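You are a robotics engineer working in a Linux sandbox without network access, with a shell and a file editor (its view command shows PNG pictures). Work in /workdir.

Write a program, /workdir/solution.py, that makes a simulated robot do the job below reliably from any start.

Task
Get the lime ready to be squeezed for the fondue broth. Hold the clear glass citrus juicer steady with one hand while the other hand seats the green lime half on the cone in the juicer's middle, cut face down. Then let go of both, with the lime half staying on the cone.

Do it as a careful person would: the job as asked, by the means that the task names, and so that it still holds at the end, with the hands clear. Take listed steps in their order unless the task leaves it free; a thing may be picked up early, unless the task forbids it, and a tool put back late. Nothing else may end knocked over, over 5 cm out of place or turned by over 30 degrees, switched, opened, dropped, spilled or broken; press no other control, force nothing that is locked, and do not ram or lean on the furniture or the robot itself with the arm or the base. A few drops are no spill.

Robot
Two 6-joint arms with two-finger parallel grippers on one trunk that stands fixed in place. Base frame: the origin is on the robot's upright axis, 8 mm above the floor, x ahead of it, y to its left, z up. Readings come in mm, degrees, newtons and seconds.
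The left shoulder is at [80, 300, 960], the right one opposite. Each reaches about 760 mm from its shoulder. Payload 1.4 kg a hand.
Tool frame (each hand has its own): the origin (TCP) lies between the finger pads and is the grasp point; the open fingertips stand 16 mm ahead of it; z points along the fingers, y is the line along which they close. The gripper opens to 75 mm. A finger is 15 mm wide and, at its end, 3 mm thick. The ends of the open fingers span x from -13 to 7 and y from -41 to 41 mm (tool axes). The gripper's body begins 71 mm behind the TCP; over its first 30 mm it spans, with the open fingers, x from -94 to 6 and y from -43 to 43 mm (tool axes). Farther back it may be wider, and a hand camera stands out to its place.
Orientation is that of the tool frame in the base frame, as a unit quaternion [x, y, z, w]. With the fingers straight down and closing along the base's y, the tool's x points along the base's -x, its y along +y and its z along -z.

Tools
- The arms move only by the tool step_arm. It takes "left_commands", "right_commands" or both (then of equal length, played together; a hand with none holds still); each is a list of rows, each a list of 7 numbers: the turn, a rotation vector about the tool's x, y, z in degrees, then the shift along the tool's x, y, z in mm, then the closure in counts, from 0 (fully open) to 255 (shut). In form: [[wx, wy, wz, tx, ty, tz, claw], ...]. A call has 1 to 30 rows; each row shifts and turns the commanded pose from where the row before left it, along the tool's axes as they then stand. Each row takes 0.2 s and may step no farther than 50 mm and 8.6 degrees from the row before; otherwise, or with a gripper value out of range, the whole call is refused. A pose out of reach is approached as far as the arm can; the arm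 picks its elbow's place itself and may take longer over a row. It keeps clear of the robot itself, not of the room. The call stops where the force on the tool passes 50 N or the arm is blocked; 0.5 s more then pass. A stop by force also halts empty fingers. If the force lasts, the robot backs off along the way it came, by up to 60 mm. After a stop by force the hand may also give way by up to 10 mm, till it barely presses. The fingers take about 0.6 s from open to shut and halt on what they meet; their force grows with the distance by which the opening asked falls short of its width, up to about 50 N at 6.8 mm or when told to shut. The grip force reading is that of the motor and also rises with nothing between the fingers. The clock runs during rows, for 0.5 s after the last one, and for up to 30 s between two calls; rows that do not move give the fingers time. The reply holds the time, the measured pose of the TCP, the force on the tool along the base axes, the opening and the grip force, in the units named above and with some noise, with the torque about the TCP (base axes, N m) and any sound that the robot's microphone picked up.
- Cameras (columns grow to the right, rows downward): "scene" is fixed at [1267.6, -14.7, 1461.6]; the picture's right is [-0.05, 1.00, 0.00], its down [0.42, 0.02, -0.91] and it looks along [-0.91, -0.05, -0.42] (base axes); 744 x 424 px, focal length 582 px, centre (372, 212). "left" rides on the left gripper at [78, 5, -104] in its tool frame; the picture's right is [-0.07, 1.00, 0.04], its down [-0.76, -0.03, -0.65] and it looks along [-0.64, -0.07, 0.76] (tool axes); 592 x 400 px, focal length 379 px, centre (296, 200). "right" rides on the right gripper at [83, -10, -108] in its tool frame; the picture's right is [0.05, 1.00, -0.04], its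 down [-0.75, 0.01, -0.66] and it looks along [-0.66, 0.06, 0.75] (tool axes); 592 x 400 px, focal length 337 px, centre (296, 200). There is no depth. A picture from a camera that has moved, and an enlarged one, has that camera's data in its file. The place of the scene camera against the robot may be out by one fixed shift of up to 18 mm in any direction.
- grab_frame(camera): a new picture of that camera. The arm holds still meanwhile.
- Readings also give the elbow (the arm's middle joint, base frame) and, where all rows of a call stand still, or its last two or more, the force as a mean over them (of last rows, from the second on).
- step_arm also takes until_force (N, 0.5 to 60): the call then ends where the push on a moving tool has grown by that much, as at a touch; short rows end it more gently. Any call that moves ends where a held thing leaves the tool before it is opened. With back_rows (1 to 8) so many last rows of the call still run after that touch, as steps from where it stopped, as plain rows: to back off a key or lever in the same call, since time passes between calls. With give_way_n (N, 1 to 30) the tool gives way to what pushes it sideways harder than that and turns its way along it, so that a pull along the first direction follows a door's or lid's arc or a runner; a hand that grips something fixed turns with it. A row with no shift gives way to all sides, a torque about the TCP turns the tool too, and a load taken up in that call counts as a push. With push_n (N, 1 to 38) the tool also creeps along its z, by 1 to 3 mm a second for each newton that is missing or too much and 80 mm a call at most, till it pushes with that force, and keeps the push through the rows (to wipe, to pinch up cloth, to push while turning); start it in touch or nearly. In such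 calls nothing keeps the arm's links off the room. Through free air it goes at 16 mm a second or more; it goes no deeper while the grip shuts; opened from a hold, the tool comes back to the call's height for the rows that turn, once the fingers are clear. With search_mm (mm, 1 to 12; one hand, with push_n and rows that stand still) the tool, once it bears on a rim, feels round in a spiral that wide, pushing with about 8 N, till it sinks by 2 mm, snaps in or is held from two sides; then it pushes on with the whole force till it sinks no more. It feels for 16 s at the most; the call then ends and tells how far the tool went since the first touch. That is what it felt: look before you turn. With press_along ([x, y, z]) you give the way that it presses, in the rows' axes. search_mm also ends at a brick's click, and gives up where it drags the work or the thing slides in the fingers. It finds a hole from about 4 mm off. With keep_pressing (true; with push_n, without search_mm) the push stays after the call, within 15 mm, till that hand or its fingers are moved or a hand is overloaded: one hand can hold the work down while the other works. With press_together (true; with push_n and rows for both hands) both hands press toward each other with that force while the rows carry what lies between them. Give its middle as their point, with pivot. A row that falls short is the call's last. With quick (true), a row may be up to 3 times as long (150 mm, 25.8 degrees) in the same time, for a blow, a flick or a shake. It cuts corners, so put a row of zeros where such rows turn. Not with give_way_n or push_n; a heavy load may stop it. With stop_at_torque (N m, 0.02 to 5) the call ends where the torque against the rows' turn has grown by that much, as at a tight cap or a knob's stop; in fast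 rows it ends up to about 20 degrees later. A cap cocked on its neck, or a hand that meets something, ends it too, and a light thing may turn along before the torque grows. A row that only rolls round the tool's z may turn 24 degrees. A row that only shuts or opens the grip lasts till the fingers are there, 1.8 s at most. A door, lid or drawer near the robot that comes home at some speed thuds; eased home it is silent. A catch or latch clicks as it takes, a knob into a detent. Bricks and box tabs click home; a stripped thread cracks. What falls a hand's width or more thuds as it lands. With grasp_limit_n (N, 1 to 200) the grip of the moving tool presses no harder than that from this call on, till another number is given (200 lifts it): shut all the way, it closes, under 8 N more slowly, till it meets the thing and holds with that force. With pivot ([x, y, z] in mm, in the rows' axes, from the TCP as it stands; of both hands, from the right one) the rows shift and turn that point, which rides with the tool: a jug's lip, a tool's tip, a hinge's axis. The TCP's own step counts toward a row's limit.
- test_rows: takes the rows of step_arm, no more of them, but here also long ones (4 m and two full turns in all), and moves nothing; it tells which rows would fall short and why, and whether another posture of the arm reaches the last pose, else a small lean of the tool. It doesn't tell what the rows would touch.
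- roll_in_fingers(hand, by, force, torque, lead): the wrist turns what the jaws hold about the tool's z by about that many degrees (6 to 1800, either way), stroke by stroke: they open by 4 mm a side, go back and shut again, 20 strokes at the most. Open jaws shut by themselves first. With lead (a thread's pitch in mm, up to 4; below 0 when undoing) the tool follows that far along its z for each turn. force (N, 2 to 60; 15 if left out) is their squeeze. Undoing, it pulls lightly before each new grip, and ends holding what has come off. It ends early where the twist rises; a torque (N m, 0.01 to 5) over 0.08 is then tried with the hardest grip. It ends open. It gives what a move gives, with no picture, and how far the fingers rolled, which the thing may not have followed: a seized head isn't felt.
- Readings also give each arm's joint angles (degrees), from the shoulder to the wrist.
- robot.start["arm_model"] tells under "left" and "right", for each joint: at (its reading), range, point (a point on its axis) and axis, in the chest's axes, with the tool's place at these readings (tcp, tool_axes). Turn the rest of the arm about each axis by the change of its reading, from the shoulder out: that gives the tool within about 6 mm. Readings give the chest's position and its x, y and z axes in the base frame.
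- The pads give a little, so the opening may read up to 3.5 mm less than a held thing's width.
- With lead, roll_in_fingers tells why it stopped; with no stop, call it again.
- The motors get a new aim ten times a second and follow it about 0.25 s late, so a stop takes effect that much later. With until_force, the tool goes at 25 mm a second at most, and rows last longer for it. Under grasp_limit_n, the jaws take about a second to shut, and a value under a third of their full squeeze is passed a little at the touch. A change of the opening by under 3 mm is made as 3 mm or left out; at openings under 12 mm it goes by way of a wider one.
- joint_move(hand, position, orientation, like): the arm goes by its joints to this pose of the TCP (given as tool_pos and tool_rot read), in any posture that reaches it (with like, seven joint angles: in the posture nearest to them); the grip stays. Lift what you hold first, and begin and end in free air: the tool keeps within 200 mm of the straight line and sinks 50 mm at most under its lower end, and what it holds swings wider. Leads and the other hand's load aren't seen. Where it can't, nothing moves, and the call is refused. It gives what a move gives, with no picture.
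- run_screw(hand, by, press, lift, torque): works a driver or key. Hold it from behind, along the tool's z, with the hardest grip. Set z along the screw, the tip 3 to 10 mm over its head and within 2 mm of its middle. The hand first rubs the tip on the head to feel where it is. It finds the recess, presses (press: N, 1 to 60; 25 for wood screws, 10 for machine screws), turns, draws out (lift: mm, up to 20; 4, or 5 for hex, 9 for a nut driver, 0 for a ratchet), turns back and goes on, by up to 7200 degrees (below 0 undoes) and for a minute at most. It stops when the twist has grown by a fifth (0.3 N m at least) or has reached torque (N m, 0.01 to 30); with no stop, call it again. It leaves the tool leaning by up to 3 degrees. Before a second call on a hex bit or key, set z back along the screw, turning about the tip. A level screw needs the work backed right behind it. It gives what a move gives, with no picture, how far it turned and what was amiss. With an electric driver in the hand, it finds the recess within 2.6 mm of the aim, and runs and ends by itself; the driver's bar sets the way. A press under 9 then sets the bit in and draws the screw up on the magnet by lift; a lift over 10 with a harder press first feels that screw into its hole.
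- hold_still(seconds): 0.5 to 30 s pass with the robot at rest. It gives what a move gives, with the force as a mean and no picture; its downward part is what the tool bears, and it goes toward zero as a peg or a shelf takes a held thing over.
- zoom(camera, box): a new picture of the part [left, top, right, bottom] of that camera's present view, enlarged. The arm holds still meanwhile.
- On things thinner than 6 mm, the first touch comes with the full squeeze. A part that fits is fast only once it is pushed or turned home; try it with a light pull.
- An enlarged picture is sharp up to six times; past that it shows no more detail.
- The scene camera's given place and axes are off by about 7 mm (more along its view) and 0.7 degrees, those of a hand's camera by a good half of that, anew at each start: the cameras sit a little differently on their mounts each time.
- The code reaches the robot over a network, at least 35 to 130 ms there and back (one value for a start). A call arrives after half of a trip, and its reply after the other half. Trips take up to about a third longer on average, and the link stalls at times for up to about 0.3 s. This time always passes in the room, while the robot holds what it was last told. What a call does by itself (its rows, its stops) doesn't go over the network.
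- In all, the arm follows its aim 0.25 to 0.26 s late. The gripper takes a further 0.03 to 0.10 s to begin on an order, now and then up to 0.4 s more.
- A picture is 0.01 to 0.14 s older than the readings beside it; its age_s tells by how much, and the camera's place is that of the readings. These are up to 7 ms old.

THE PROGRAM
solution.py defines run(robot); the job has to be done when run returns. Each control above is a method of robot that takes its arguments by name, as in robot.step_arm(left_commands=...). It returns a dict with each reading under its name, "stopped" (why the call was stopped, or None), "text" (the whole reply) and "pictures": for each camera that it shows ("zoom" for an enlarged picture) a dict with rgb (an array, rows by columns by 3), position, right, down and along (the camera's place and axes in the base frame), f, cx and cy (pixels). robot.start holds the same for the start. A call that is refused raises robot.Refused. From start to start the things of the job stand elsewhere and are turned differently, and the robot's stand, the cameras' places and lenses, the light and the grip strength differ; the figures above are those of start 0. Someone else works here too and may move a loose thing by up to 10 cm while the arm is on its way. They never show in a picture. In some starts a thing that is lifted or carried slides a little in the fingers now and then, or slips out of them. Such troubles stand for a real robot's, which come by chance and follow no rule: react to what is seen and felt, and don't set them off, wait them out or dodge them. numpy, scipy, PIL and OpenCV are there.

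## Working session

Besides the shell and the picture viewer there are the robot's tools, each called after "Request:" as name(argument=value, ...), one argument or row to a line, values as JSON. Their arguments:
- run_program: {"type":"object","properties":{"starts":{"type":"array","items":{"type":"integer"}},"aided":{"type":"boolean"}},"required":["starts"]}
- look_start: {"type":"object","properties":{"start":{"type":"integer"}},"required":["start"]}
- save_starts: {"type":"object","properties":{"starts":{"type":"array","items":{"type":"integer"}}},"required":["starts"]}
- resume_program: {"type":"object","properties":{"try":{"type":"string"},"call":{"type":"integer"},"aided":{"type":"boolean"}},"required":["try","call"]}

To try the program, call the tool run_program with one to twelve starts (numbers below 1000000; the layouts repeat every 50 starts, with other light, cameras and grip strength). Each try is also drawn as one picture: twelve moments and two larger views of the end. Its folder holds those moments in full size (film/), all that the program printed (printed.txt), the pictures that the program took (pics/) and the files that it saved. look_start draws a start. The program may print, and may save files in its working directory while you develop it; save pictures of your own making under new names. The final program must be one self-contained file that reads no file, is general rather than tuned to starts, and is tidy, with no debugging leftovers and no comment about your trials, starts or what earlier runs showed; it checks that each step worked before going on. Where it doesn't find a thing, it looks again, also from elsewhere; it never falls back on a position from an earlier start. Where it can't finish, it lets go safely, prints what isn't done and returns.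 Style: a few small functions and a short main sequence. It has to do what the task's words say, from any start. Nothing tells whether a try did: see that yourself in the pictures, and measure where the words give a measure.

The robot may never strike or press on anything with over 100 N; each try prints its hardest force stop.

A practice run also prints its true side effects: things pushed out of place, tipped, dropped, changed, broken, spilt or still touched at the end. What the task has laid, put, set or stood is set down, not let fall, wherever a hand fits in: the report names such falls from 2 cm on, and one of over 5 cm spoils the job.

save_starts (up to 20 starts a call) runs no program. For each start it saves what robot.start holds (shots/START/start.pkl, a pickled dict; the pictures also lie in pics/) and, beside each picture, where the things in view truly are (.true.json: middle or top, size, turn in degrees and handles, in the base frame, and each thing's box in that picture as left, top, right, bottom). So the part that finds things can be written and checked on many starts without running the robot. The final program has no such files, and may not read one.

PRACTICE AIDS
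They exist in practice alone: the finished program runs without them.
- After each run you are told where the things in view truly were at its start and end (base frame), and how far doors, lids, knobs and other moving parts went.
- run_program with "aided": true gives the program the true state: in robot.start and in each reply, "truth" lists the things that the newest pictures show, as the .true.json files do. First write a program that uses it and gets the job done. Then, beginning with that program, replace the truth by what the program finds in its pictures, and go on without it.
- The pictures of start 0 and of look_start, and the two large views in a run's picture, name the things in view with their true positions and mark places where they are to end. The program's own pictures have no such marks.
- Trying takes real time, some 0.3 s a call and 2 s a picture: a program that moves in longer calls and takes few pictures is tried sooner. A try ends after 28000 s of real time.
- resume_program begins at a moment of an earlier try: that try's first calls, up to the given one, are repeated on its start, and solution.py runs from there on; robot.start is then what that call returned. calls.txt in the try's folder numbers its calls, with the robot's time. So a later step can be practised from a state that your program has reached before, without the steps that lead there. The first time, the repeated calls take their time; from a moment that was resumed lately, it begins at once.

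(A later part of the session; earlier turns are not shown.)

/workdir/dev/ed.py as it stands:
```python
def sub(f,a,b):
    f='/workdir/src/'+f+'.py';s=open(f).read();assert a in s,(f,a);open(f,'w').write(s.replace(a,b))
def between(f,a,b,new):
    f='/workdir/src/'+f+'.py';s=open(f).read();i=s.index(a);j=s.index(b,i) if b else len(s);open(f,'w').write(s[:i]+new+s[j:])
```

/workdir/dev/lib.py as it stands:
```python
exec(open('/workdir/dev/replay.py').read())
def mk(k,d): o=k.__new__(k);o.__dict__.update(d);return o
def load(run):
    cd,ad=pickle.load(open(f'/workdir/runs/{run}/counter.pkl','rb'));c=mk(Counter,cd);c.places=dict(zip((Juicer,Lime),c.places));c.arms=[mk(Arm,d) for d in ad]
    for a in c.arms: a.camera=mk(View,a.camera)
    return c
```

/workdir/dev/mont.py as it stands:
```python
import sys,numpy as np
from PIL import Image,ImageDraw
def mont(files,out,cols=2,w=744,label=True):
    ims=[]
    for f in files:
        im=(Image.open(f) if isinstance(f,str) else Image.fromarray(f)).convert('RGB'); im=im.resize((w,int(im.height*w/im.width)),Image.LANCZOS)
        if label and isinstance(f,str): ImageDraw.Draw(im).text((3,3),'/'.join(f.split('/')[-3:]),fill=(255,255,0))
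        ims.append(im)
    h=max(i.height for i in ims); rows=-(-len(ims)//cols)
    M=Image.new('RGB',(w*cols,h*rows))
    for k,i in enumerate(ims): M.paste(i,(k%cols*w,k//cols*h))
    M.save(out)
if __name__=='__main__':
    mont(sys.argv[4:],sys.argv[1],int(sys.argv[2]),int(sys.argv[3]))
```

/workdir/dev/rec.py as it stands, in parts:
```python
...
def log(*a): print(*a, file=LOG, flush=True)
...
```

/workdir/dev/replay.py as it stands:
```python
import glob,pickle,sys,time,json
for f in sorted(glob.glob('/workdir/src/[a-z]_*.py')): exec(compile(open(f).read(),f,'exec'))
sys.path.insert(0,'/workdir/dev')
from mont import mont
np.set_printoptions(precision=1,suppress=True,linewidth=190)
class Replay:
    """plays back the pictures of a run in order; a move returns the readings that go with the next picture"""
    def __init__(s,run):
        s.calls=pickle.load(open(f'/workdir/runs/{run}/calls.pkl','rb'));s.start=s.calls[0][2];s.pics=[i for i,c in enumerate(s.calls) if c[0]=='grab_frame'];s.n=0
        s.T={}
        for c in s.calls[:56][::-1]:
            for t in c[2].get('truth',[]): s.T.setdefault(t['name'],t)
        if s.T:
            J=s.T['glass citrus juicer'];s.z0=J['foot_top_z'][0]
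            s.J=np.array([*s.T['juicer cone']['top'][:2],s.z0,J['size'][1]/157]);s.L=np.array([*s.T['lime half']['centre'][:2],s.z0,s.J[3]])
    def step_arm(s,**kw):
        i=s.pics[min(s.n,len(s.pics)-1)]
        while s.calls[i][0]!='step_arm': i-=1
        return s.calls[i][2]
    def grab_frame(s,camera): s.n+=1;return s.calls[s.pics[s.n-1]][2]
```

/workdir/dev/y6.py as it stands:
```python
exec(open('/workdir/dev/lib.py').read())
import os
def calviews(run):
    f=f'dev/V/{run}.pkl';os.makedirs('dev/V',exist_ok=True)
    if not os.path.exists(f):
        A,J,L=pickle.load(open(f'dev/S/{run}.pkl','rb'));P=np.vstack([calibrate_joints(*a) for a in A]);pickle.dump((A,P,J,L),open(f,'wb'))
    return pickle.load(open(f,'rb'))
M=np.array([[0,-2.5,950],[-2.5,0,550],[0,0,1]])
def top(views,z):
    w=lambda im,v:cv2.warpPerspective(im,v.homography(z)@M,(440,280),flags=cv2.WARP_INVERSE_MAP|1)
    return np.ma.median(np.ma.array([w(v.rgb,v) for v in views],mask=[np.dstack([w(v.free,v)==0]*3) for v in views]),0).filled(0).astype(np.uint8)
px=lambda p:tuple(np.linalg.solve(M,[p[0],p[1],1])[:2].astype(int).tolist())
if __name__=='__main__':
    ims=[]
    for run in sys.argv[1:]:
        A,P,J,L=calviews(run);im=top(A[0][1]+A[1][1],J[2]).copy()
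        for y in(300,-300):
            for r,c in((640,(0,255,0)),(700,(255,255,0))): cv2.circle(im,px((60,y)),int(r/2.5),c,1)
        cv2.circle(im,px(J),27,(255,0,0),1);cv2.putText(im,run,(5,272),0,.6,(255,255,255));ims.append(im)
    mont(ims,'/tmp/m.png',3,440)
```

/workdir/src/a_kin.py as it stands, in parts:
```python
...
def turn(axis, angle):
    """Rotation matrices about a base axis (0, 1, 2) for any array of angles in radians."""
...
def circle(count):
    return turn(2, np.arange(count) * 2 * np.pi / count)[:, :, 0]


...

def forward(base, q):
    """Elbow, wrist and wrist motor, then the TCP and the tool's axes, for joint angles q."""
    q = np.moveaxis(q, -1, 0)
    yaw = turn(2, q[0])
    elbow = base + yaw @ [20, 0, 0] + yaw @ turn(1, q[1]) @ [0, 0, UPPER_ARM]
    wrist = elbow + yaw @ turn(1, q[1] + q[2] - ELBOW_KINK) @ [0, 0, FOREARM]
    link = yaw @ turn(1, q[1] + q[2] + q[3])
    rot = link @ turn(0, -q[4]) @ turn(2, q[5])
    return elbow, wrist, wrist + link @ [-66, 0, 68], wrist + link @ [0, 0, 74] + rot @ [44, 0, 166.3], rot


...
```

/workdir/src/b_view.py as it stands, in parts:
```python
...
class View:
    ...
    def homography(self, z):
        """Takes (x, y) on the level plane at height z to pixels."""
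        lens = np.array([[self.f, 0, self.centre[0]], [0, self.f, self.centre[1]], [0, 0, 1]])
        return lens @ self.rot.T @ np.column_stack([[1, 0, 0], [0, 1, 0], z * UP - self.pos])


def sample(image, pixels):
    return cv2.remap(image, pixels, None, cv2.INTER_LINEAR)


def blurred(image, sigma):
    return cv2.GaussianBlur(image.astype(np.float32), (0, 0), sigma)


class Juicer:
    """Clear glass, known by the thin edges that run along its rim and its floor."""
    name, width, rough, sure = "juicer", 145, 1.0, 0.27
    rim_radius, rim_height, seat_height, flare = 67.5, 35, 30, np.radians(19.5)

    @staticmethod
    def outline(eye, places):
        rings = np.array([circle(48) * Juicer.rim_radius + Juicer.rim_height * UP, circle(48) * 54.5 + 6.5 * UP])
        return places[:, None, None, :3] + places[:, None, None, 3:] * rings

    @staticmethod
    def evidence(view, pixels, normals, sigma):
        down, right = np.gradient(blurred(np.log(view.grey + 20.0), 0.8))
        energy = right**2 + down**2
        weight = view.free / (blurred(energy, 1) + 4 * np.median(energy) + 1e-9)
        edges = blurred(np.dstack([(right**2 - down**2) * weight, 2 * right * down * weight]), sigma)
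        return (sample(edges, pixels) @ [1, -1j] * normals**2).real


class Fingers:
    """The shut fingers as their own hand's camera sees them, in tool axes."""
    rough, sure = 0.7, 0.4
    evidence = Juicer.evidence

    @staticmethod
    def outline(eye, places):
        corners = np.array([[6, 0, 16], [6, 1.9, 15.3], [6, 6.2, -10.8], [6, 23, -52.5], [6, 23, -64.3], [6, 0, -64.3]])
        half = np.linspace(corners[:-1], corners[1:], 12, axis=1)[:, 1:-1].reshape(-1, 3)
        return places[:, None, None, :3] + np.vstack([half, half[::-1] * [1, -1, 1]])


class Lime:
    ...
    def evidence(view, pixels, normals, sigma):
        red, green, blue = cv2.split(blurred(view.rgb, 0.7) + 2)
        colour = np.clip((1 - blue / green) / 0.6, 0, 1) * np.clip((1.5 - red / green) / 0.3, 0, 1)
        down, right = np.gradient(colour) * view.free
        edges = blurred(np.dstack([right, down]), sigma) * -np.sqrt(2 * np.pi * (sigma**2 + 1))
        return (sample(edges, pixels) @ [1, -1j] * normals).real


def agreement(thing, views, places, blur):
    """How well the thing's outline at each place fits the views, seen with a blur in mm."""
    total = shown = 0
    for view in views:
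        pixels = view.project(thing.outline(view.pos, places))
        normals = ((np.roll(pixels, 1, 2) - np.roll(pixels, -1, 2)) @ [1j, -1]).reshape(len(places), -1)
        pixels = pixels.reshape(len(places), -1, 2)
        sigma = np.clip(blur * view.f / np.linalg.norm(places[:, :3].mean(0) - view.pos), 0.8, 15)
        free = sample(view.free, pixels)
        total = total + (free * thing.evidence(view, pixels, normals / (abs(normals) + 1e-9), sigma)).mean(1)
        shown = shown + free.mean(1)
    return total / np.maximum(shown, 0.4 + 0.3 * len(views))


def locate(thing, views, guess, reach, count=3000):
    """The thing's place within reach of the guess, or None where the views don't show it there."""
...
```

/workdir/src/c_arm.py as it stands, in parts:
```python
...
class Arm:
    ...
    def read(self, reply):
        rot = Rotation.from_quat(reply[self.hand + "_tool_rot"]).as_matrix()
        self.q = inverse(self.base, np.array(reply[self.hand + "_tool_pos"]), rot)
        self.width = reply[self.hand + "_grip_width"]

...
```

Request:
resume_program(
  try="022_start9",
  call=76,
  aided=true,
)

```text
start 9: the program ran to its end; ended at 793 s after 290 calls; force stops 0; side effects: juicer was pushed out of place; juicer hangs over the edge; picture: runs/028_start9/film.png
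truly, at the start (base frame, mm): glass citrus juicer middle [665.0, 102.0, 1000.0], turned -96.0 degrees; lime half middle [594.0, -95.0, 990.0], turned 113.0 degrees; juicer cone top [655.0, 104.0, 1003.0], turned 43.0 degrees; wooden spoon middle [656.0, -349.0, 981.0], turned -30.0 degrees; store cupboard door middle [545.0, -436.0, 555.0], turned to 0.0 degrees (shut 0.0, open 108.0); top utensil unit drawer middle [773.0, 136.0, 843.0], slid to 0.0 (shut 0.0, open 508.0); chilli sauce bottle middle [778.0, 336.0, 1078.0], turned -157.0 degrees; fondue pot middle [697.0, -599.0, 1028.0], turned -72.0 degrees
truly, at the end (base frame, mm): glass citrus juicer middle [547.0, 211.0, 1000.0], turned -41.0 degrees; lime half middle [594.0, -95.0, 990.0], turned 113.0 degrees; juicer cone top [540.0, 203.0, 1003.0], turned 98.0 degrees; wooden spoon middle [656.0, -349.0, 981.0], turned -30.0 degrees; lid middle [778.0, 336.0, 1177.0], turned -157.0 degrees
truly, parts that move: store cupboard door turns from 0 (shut) to 108 (open) degrees: 0 at the start, 0 to 0 on the way, 0 at the end; top utensil unit drawer slides from 0 (shut) to 508 (open) mm: 0 at the start, 0 to 0 on the way, 0 at the end; spring onion leaf turns from -70 (shut) to 70 (open) degrees: 0 at the start, 0 to 0 on the way, 0 at the end; spring onion leaf turns from -70 (shut) to 70 (open) degrees: 0 at the start, 0 to 0 on the way, 0 at the end; spring onion leaf turns from -70 (shut) to 70 (open) degrees: -0 at the start, -0 to -0 on the way, -0 at the end; spring onion leaf turns from -70 (shut) to 70 (open) degrees: -0 at the start, -0 to -0 on the way, -0 at the end; spring onion leaf turns from -70 (shut) to 70 (open) degrees: -0 at the start, -0 to -0 on the way, -0 at the end; spring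 onion leaf turns from -70 (shut) to 70 (open) degrees: 0 at the start, 0 to 0 on the way, 0 at the end
```

```bash
cd /workdir && d=$(ls -d runs/028*); grep -E "^X|!!|Error" $d/log.txt | cut -c1-170; python dev/mont.py /tmp/m.png 5 300 $(ls $d/pics/*zoom.png | tail -n +2 | awk 'NR%4==3')
```

```text
X 1 [ 0.1  3.6 -2.8] tilt 60 slope 21 q4 -17 q5 36  6.5/50.6 6.5/50.2 | d [-13.  14.  -1.] tilt 2 2 yaw 11.0 tcp [-0.   1.4  4.9]
X 1.6 [ 0.1  3.6 -2.8] tilt 58 slope -25 q4 12 q5 -36  6.8/5.7 6.8/5.9 | d [-16.  16.   0.] tilt 0 0 yaw 7.0 tcp [-1.3  1.8 -0.4]
X 2.5 [ 0.1  3.6 -2.8] tilt 60 slope -21 q4 12 q5 -31  6.1/22.6 6.1/22.9 | d [-13.  11.   0.] tilt 0 0 yaw 0.0 tcp [1.1 0.2 1.9]
X 1 [ 3.6 -1.5 -0.6] tilt 58 slope -21 q4 12 q5 -32  5.9/5.1 5.9/5.1 | d [-8.  7.  0.] tilt 0 0 yaw 2.0 tcp [ 1.4 -1.5  3.7]
X 1.6 [ 3.6 -1.5 -0.6] tilt 58 slope -21 q4 12 q5 -32  6.5/5.8 6.5/6.0 | d [-12.   6.   0.] tilt 0 0 yaw 1.0 tcp [ 1.   0.3 -2.3]
X 2.5 [ 3.6 -1.5 -0.6] tilt 56 slope -21 q4 12 q5 -32  6.1/6.5 6.1/6.9 | d [-9.  8.  0.] tilt 0 0 yaw 2.0 tcp [ 3.3  1.2 -0.2]
X 1 [ 2.6 -0.7  0.4] tilt 58 slope 21 q4 -5 q5 29  6.1/51.7 6.1/51.2 | d [-10.   4.  -1.] tilt 2 2 yaw 8.0 tcp [-1.5  1.8 -2.5]
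X 1.6 [ 2.6 -0.7  0.4] tilt 56 slope -21 q4 22 q5 -40  5.9/6.5 5.9/6.2 | d [-4.  3.  0.] tilt 0 0 yaw 2.0 tcp [ 2.3 -1.6 -0.2]
X 2.5 [ 2.6 -0.7  0.4] tilt 54 slope -20 q4 21 q5 -41  5.5/6.4 5.5/6.5 | d [-8.  7.  0.] tilt 0 0 yaw 5.0 tcp [2.9 1.3 1.9]
X 1 [-3.8  2.   0.3] tilt 54 slope -20 q4 21 q5 -40  4.6/5.3 4.6/5.4 | d [-12.   9.   0.] tilt 0 0 yaw 4.0 tcp [1.5 1.2 3.5]
X 1.6 [-3.8  2.   0.3] tilt 56 slope 21 q4 -6 q5 30  6.5/5.7 6.5/5.5 | d [-11.   3.  -3.] tilt 2 2 yaw 9.0 tcp [ 0.1  1.2 -4.6]
X 2.5 [-3.8  2.   0.3] tilt 56 slope -21 q4 0 q5 -24  5.3/3.5 5.3/3.3 | d [-1.  0.  0.] tilt 0 0 yaw 0.0 tcp [1.1 0.8 7.4]
X 1 [-1.4  2.3 -1.6] tilt 56 slope -21 q4 0 q5 -24  6.1/5.9 6.3/5.3 | d [-3.  1. -1.] tilt 0 0 yaw 0.0 tcp [ 2.6 -1.3  3.6]
X 1.6 [-1.4  2.3 -1.6] tilt 56 slope -21 q4 0 q5 -24  5.3/5.9 5.3/6.2 | d [ 2.  2. -1.] tilt 1 1 yaw 2.0 tcp [1.5 0.9 7.5]
X 2.5 [-1.4  2.3 -1.6] tilt 56 slope -21 q4 0 q5 -24  5.7/6.2 5.7/6.3 | d [-1.  6. -2.] tilt 1 1 yaw 2.0 tcp [2.3 1.1 3.2]
```

View /tmp/m.png

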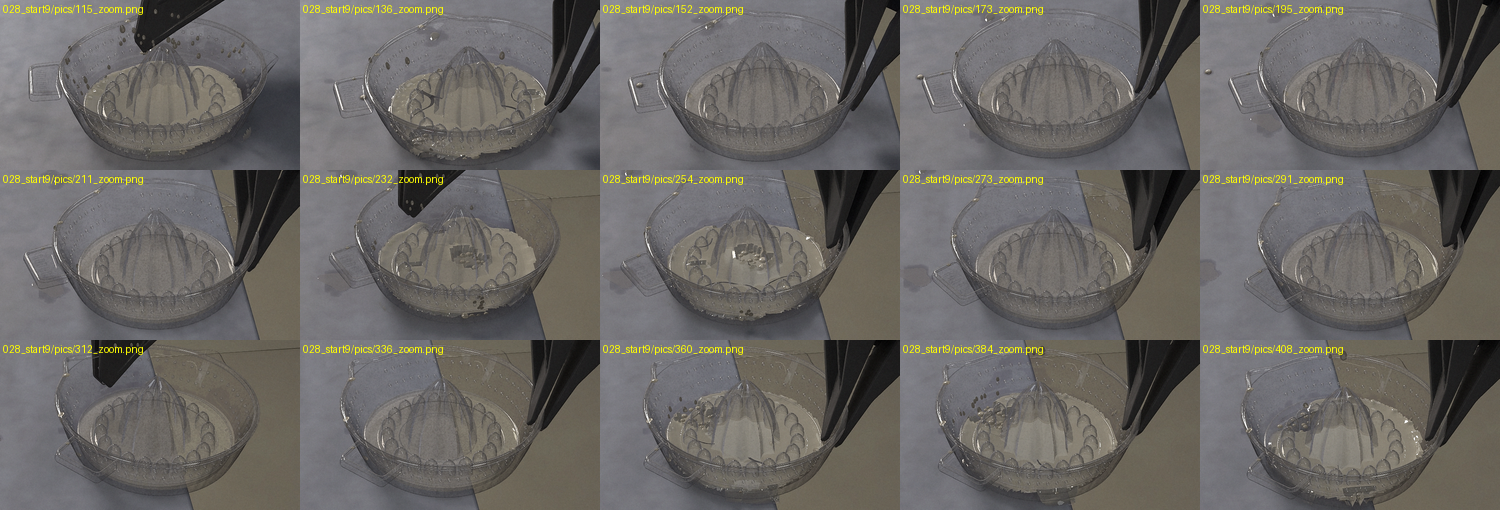

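```bash
cd /workdir; cat > dev/z3.py <<'E'
exec(open('/workdir/dev/lib.py').read())
import os
def jcases():
    out=[]
    for f in sorted(glob.glob('runs/0*/loc.pkl')):
        if f[5:8] in ('025',): continue
        for n,name,vs,guess,reach,r,t,T in pickle.load(open(f,'rb')):
            if name=='Juicer' and reach[0]<50 and r is not None and T['glass citrus juicer']['tilt']<2:
                out.append((f[5:-8],n,[mk(View,v) for v in vs],r,t,np.radians(T['glass citrus juicer']['yaw']+90)))
    return out
if __name__=='__main__':
    K=jcases();pickle.dump(K,open('dev/JC.pkl','wb'));print(len(K));ims=[]
    for h in (28,32,36):
        acc=0
        for run,n,vs,r,t,yaw in K:
            v=vs[0];s=r[3]/2;c,si=np.cos(yaw),np.sin(yaw)
            M=np.array([[c*s,-si*s,r[0]],[si*s,c*s,r[1]],[0,0,1]])@np.array([[1,0,-220],[0,1,-220],[0,0,1]])
            im=cv2.warpPerspective(np.log(v.grey+20.).astype(np.float32),v.homography(r[2]+h*r[3])@M,(440,440),flags=cv2.WARP_INVERSE_MAP|2)
            acc=acc+np.clip(im-blurred(im,5),-.08,.08)
        im=cv2.cvtColor(np.clip(128+acc/len(K)*2500,0,255).astype(np.uint8),cv2.COLOR_GRAY2RGB)
        for x in range(0,440,20):
            for y in range(0,440,20): im[y,x]=(255,0,0)
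        ims.append(im)
    mont(ims,'/tmp/m.png',3,440)
E
python dev/z3.py
```

```text
81
```

View /tmp/m.png

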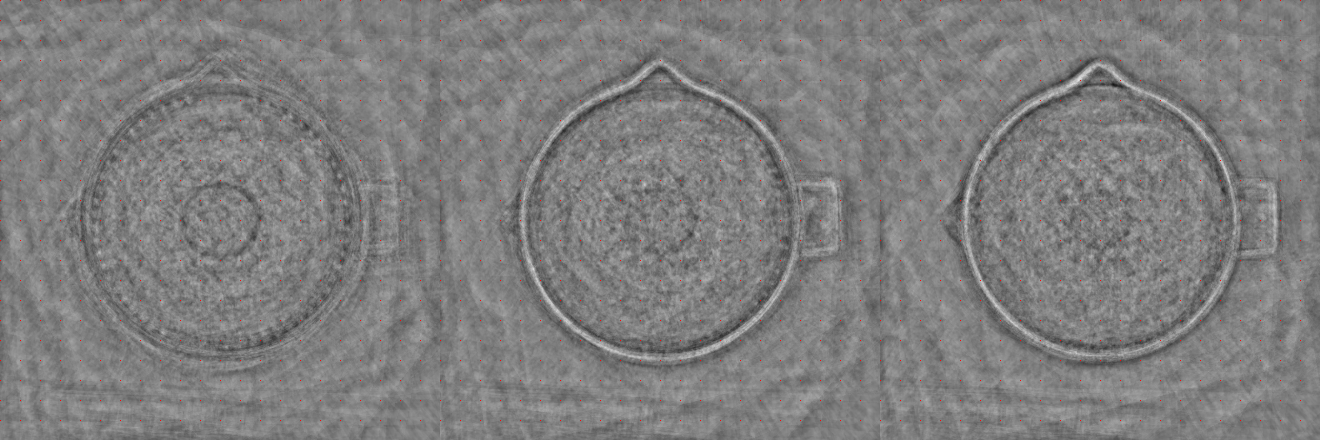

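```bash
cd /workdir && python - <<'E'
import sys;sys.path.insert(0,'/workdir/dev')
from ed import *
sub('b_view','''class Fingers:''','''class Handle:
    """The loop that sticks out from the juicer's rim. Its place is the juicer's, followed by its bearing."""
    evidence = Juicer.evidence

    @staticmethod
    def outline(eye, places):
        loop = along([[68, -18, 34], [88, -18, 34], [88, 0, 34], [88, 18, 34], [68, 18, 34]])
        return (places[:, None, :3] + places[:, None, 3:4] * (loop @ turn(2, -places[:, 4])))[:, None]


class Fingers:''')
sub('b_view','''        corners = np.array([[6, 0, 16], [6, 1.9, 15.3], [6, 6.2, -10.8], [6, 23, -52.5], [6, 23, -64.3], [6, 0, -64.3]])
        half = np.linspace(corners[:-1], corners[1:], 12, axis=1)[:, 1:-1].reshape(-1, 3)
''','''        half = along([[6, 0, 16], [6, 1.9, 15.3], [6, 6.2, -10.8], [6, 23, -52.5], [6, 23, -64.3], [6, 0, -64.3]])
''')
sub('a_kin','''def forward(''','''def along(corners):
    """Points on the lines from corner to corner."""
    return np.linspace(corners[:-1], corners[1:], 12, axis=1)[:, 1:-1].reshape(-1, 3)


def forward(''')
E
cat > dev/z4.py <<'E'
exec(open('/workdir/dev/lib.py').read())
K=pickle.load(open('dev/JC.pkl','rb'));A=np.radians(np.arange(0,360,1.5))
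for blur in (.7,1.2):
  E=[]
  for run,n,vs,r,t,yaw in K:
    s=agreement(Handle,vs,np.column_stack([np.tile(r,(len(A),1)),A]),blur);d=np.degrees(np.angle(np.exp(1j*(A-yaw))))
    E.append((d[s.argmax()],s[abs(d)<10].max(),s[abs(d)>45].max()))
    if E[-1][1]<E[-1][2]*1.3: print(run,n,np.array(E[-1])*[1,100,100])
  E=np.array(E);print(blur,(abs(E[:,0])<10).mean(),np.percentile(E[:,1:],[5,50,95],axis=0).T*100)
E
python dev/z4.py
```

```text
012_start1 86 [20.  12.  25.6]
012_start1 98 [134.5  28.6  50.2]
012_start1 139 [-129.5   29.9   40.6]
012_start2 124 [-85.5  26.3  43.3]
012_start2 127 [-52.5   0.   39.2]
012_start2 141 [-123.    22.4   27. ]
012_start2 144 [-64.5   0.   56.9]
012_start2 180 [179.5  13.2  54.5]
012_start25 84 [-0.5 35.6 34.6]
012_start25 87 [155.5  16.5  33.1]
012_start25 179 [-0.5 33.5 32.5]
018_start0 110 [-1.5 74.4 62. ]
018_start10 114 [128.5  23.2  51.5]
018_start10 117 [-93.5  17.3  25.5]
018_start10 126 [-50.   31.6  38.9]
018_start10 129 [-87.5  15.3  26.2]
018_start3 131 [-47.5  26.5  27.8]
018_start3 144 [-86.5  64.6  65.3]
018_start3 147 [35.   3.   6.9]
018_start4 112 [29.  33.9 43.1]
018_start4 115 [59.  21.6 27.9]
020_start11 83 [ 1.  22.5 20.2]
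020_start11 124 [-2.  34.6 27. ]
020_start12 84 [ 0.  29.3 28.6]
020_start13 82 [-2.5 38.8 30.5]
020_start15 82 [-1.  33.7 31.8]
020_start15 123 [-145.    26.    35.1]
020_start15 143 [147.5  26.4  33.5]
020_start15 159 [-95.5   0.   30.1]
020_start16 102 [98.  23.1 24.9]
020_start16 151 [-2.5 12.5 11.7]
020_start16 171 [-62.5  -4.6  11.5]
020_start16 223 [30.   8.4 12.6]
020_start16 247 [91.5 11.6 14. ]
020_start16 314 [41.5  4.5 16. ]
020_start16 336 [163.   16.9  28.9]
020_start16 374 [-75.5  30.   46.5]
020_start7 84 [-75.5  17.7  32. ]
020_start7 145 [-0.5 31.8 26.4]
020_start7 232 [-29.5  21.8  20.3]
022_start23 246 [-2.  29.7 23.5]
022_start23 295 [93.5 26.6 31.3]
022_start23 317 [-92.5  29.2  34.2]
022_start23 375 [-153.5    9.3    9.4]
022_start23 399 [-116.    26.1   63.5]
022_start23 480 [-2.  34.2 27.4]
0.7 0.5802469135802469 [[ 3.  29.9 60.1]
 [ 7.3 25.1 54.5]]
012_start1 86 [26.   9.8 24.8]
012_start1 98 [130.   27.9  47.3]
012_start1 139 [-128.    27.3   40.7]
012_start2 124 [-85.5  26.5  40.7]
012_start2 127 [-66.    0.   38.8]
012_start2 141 [ 0.  22.1 20.7]
012_start2 144 [-64.5   0.   55. ]
012_start2 180 [-179.    12.1   45.8]
012_start25 84 [-0.5 32.8 32.3]
012_start25 87 [155.5  14.1  32.4]
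012_start25 179 [-0.5 31.6 29.3]
018_start0 110 [-3.  66.7 58.9]
018_start10 114 [128.5  20.4  48.1]
018_start10 117 [-51.5  14.4  23.5]
018_start10 126 [-50.   29.8  36.6]
018_start10 129 [-87.5  14.5  24.2]
018_start3 131 [-47.5  25.2  25.7]
018_start3 144 [-88.   56.8  58.4]
018_start3 147 [35.   1.3  5.7]
018_start4 112 [30.5 32.7 47.1]
018_start4 115 [-5.5 25.9 23.1]
020_start11 83 [ 1.  21.9 20.8]
020_start11 124 [-2.  27.9 23.4]
020_start12 84 [ 0.  24.8 22.8]
020_start15 82 [-1.  32.1 29.9]
020_start15 123 [110.   25.6  31.6]
020_start15 143 [147.5  24.2  28.7]
020_start15 159 [-95.5   0.   26.7]
020_start16 82 [-2.5 33.  27.5]
020_start16 102 [98.  21.4 23.4]
020_start16 171 [-62.5  -5.5   9.8]
020_start16 223 [135.    9.   12.9]
020_start16 247 [90.   9.  13.5]
020_start16 314 [41.5  2.8 13.8]
020_start16 336 [163.   18.1  27.4]
020_start16 374 [-75.5  28.8  43.5]
020_start7 84 [-74.   15.8  31. ]
020_start7 232 [96.5 20.3 20.4]
022_start23 295 [93.5 24.5 28.5]
022_start23 317 [-92.5  28.8  32.9]
022_start23 375 [-0.5 11.1  8.6]
022_start23 399 [-116.    28.1   60.9]
022_start23 480 [-2.  30.  25.8]
1.2 0.6049382716049383 [[ 1.3 28.8 53.9]
 [ 6.4 23.1 48.1]]
```

```bash
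cd /workdir && cat > dev/z5.py <<'E'
exec(open('/workdir/dev/y6.py').read().split("if __name__")[0])
A=np.radians(np.arange(0,360,1.5));K=pickle.load(open('dev/JC.pkl','rb'))
def sc(vs,r): return agreement(Handle,vs,np.column_stack([np.tile(r,(len(A),1)),A]),1)
for f in sorted(glob.glob('dev/S/*.pkl')):
    run=f[6:-4];V,P,J,L=calviews(run);R=Replay(run);yaw=np.radians(R.T['glass citrus juicer']['yaw']+90);d=np.degrees(np.angle(np.exp(1j*(A-yaw))))
    S=[sc(a[1],locate(Juicer,a[1],J,np.array([30,30,15,.02]),8000)) for a in V];S.append(S[0]+S[1])
    k=[k for k in K if k[0]==run and len(k[2])==2][:2]
    S+=[sc(x[2],x[3]) for x in k]
    print(run,*['%2.0f/%2.0f%s'%(100*s[abs(d)<10].max(),100*s[abs(d)>30].max(),' ' if abs(d[s.argmax()])<10 else '!') for s in S])
E
time python dev/z5.py
```

```text
009_start1 35/ 4   8/22! 39/22 
009_start13 15/ 9  12/10  27/11 
009_start14  4/ 6! 45/ 9  49/11 
009_start19 24/19  41/30  65/46 
009_start22  6/ 6! 34/29  39/28 
009_start24 21/12  29/ 5  51/12 
009_start27 12/18! 55/12  61/19 
009_start33 13/22! 26/29! 38/35 
009_start4 17/24! 35/27  49/50!
009_start6 27/ 4  71/31  94/33 
010_start0 42/11  67/11  109/13 
010_start25 41/ 9  33/ 8  73/13 
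010_start34 19/ 5  45/17  62/13 
012_start0 41/ 9  66/ 9  107/13  43/20  58/22 
012_start1 33/ 5   7/23! 37/22  31/ 8  28/48!
012_start2 42/ 4  30/ 4  68/ 6  27/42! 22/23!
012_start25 44/ 9  31/ 7  72/12  34/33  32/30 
018_start0 41/ 9  67/11  108/14  45/21 
018_start10 55/ 3  20/ 5  74/ 6  26/11 
018_start3 16/ 4  14/11  30/ 8  26/27!
018_start4 20/26! 30/26  45/51! 29/21 
018_start5  7/ 6   9/ 9! 15/11  21/13 
018_start7 24/ 7  12/ 5  36/11  37/25 
020_start11 10/ 5   4/16! 14/18! 22/20  30/24 
020_start12 45/ 7  19/ 7  64/10  26/25  39/23 
020_start13 14/ 8   9/11! 22/12  36/26  30/17 
020_start15 13/ 8   1/14! 12/16! 33/31  26/33!
020_start16  5/ 6! 15/ 6  19/10  36/29  22/24!
020_start17 25/ 4  21/ 7  45/ 7  52/25  45/23 
020_start3 15/ 4  12/10  28/ 7   9/ 7  33/ 6 
020_start7 25/ 7  15/ 5  40/12  17/31! 43/20 
022_start19 25/21  40/36  65/53 
022_start22  7/ 5  31/29  39/28 
022_start23 35/ 5  37/32  66/31  45/33  43/22 
022_start26 -0/11! 23/14  21/19  43/18  24/16 
022_start27 12/18! 54/11  61/18 
022_start6 26/ 3  73/32  93/33  43/13  58/21 
022_start8 29/ 5  48/23  72/20 
022_start9 17/ 5  29/26  46/27 
real	4m41.569s
user	7m2.351s
sys	0m5.619s
```

```bash
cd /workdir && cat > dev/z5.py <<'E'
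exec(open('/workdir/dev/y6.py').read().split("if __name")[0])
A=np.radians(np.arange(0,360,1.5));K=pickle.load(open('dev/JC.pkl','rb'))
class Bar:
    evidence=staticmethod(Juicer.evidence)
    def __init__(s,*ends): s.points=np.linspace(*ends,12)
    def outline(s,eye,places): return (places[:, None, :3] + places[:, None, 3:4] * (s.points @ turn(2, -places[:, 4])))[:, None]
B=[Bar([72,-17.5,34],[86,-17.5,34]),Bar([72,17.5,34],[86,17.5,34]),Bar([87,-15,34],[87,15,34])]
def sc(vs,r): return np.array([agreement(b,vs,np.column_stack([np.tile(r,(len(A),1)),A]),1) for b in B])
O=[]
for f in sorted(glob.glob('dev/S/*.pkl')):
    run=f[6:-4];V,P,J,L=calviews(run);R=Replay(run);yaw=np.radians(R.T['glass citrus juicer']['yaw']+90);d=np.degrees(np.angle(np.exp(1j*(A-yaw))))
    S=[sc(a[1],locate(Juicer,a[1],J,np.array([30,30,15,.02]),8000)) for a in V]
    k=[k for k in K if k[0]==run and len(k[2])==2][:2]
    O.append((run,d,S+[sc(x[2],x[3]) for x in k]))
pickle.dump(O,open('/tmp/O.pkl','wb'))
E
python dev/z5.py; cat > dev/z6.py <<'E'
import pickle,numpy as np
O=pickle.load(open('/tmp/O.pkl','rb'))
for name,f in dict(mean=lambda s:s.mean(0),min=lambda s:s.min(0),low2=lambda s:s.sum(0)-s.max(0),sqrt=lambda s:np.sqrt(np.maximum(s,0)).sum(0),log=lambda s:np.log(np.maximum(s,0)+.05).sum(0)).items():
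    ok=lambda d,s:abs(d[s.argmax()])<10
    print(name,'survey',np.mean([[ok(d,f(S[0])),ok(d,f(S[1])),ok(d,f(S[0]+S[1])),ok(d,f(S[0])+f(S[1]))] for r,d,S in O],0).round(2),'close',np.mean([ok(d,f(s)) for r,d,S in O for s in S[2:] if r>'018']).round(2),'all',np.mean([ok(d,f(sum(S))) for r,d,S in O if r>'018' and len(S)>2]).round(2))
E
python dev/z6.py
```

```text
mean survey [0.87 0.82 0.97 0.97] close 0.89 all 1.0
min survey [0.77 0.64 0.87 0.82] close 0.79 all 1.0
low2 survey [0.87 0.74 0.97 0.92] close 0.86 all 1.0
sqrt survey [0.87 0.79 0.97 0.97] close 0.89 all 1.0
log survey [0.82 0.79 1.   0.97] close 0.86 all 1.0
```

```bash
cd /workdir; python - <<'E'
import sys;sys.path.insert(0,'/workdir/dev')
from ed import *
sub('b_view','[[68, -18, 34], [88, -18, 34], [88, 0, 34], [88, 18, 34], [68, 18, 34]]','[[71, -17.5, 34], [87, -17.5, 34], [87, 17.5, 34], [71, 17.5, 34]]')
between('b_view','''        red, green, blue = cv2.split''','''def agreement''','''        red, green, blue = cv2.split(blurred(view.rgb, 0.7) + 2)
        colour = np.clip((1 - blue / green) / 0.6, 0, 1) * np.clip((1.5 - red / green) / 0.3, 0, 1)
        return fall(colour, view, pixels, normals, sigma)


class Edge:
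    """The counter's front edge, known by the fall of its blue tint. Its place is a point on it and its slant."""
    rough, sure = 2.0, 0.0

    @staticmethod
    def outline(eye, places):
        direction = places[:, 3:] * [1, 0, 0] + [0, 1, 0]
        return (places[:, None, :3] + np.linspace(300, -450, 60)[:, None] * direction[:, None])[:, None]

    @staticmethod
    def evidence(view, pixels, normals, sigma):
        _, green, blue = cv2.split(blurred(view.rgb, 0.7) + 20)
        return fall(np.clip(blue / green - np.median(blue / green), -0.15, 0.15), view, pixels, normals, sigma)


''')
sub('b_view','''class Juicer:''','''def fall(colour, view, pixels, normals, sigma):
    """By how much a colour falls across the pixels, along their normals."""
    down, right = np.gradient(colour) * view.free
    edges = blurred(np.dstack([right, down]), sigma) * -np.sqrt(2 * np.pi * (sigma**2 + 1))
    return (sample(edges, pixels) @ [1, -1j] * normals).real


class Juicer:''')
E
grep -n "def agreement" src/b_view.py; cat > dev/z7.py <<'E'
exec(open('/workdir/dev/y6.py').read().split("if __name")[0])
ims=[];seen=set()
for f in sorted(glob.glob('dev/S/*.pkl'))[::-1]:
    run=f[6:-4]
    if run[4:] in seen: continue
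    seen.add(run[4:]);A,P,J,L=calviews(run);V=A[0][1]+A[1][1];t=time.time()
    e=locate(Edge,V[::2],np.r_[J[:3]-[190,0,25],0],np.array([130,0,0,.4]),3000);t=time.time()-t
    im=top(V[::2],J[2]).copy()
    for y in range(-500,500,100): cv2.circle(im,px([e[0]+e[3]*(y-e[1]),y]),3,(255,0,0),-1)
    cv2.putText(im,f'{run} {agreement(Edge,V[::2],e[None],2)[0]:.3f} {J[0]-e[0]:.0f}',(5,25),0,.8,(255,255,0),2);ims.append(im)
print(t);mont(ims,'/tmp/m.png',5,310)
E
time python dev/z7.py
```

```text
125:def agreement(thing, views, places, blur):
0.4312436580657959
real	0m16.776s
user	0m16.775s
sys	0m0.650s
```

View /tmp/m.png

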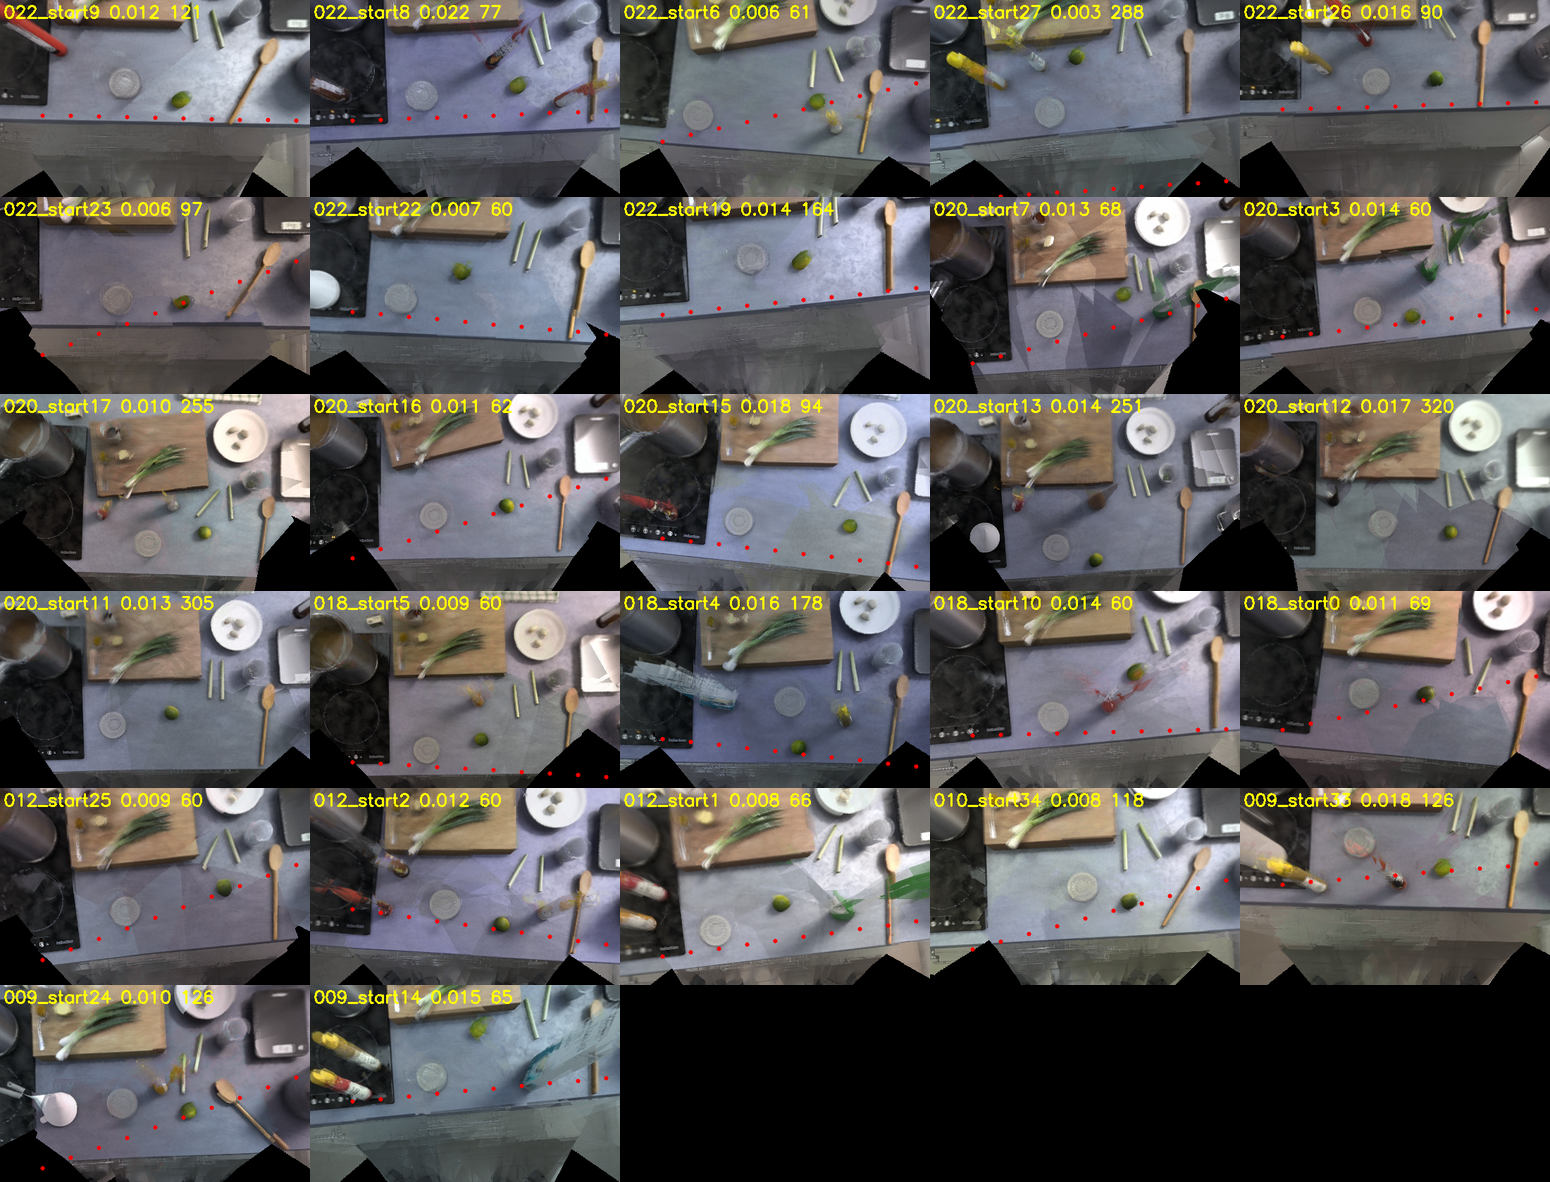

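```bash
cd /workdir && sed -i 's/np.linspace(300, -450, 60)/np.linspace(-450, 300, 60)/' src/b_view.py && python - <<'E'
s=open('/workdir/dev/z7.py').read()
s=s.replace("ims=[];","""class E2(Edge):
    @staticmethod
    def evidence(view,pixels,normals,sigma): return np.clip(fall(np.log(blurred(view.rgb[...,2],.7)+20),view,pixels,normals,sigma),-.3,.3)
ims=[];""").replace("    cv2.putText","""    e2=locate(E2,V[::2],np.r_[J[:3]-[190,0,0],0],np.array([130,0,0,.4]),3000)
    for y in range(-450,500,100): cv2.circle(im,px([e2[0]+e2[3]*(y-e2[1]),y]),3,(0,255,0),-1)
    cv2.putText""").replace("{run} {","{run[9:]} {agreement(E2,V[::2],e2[None],2)[0]:.2f} {J[0]-e2[0]:.0f} | {")
open('/workdir/dev/z7.py','w').write(s)
E
python dev/z7.py
```

```text
0.5071578025817871
```

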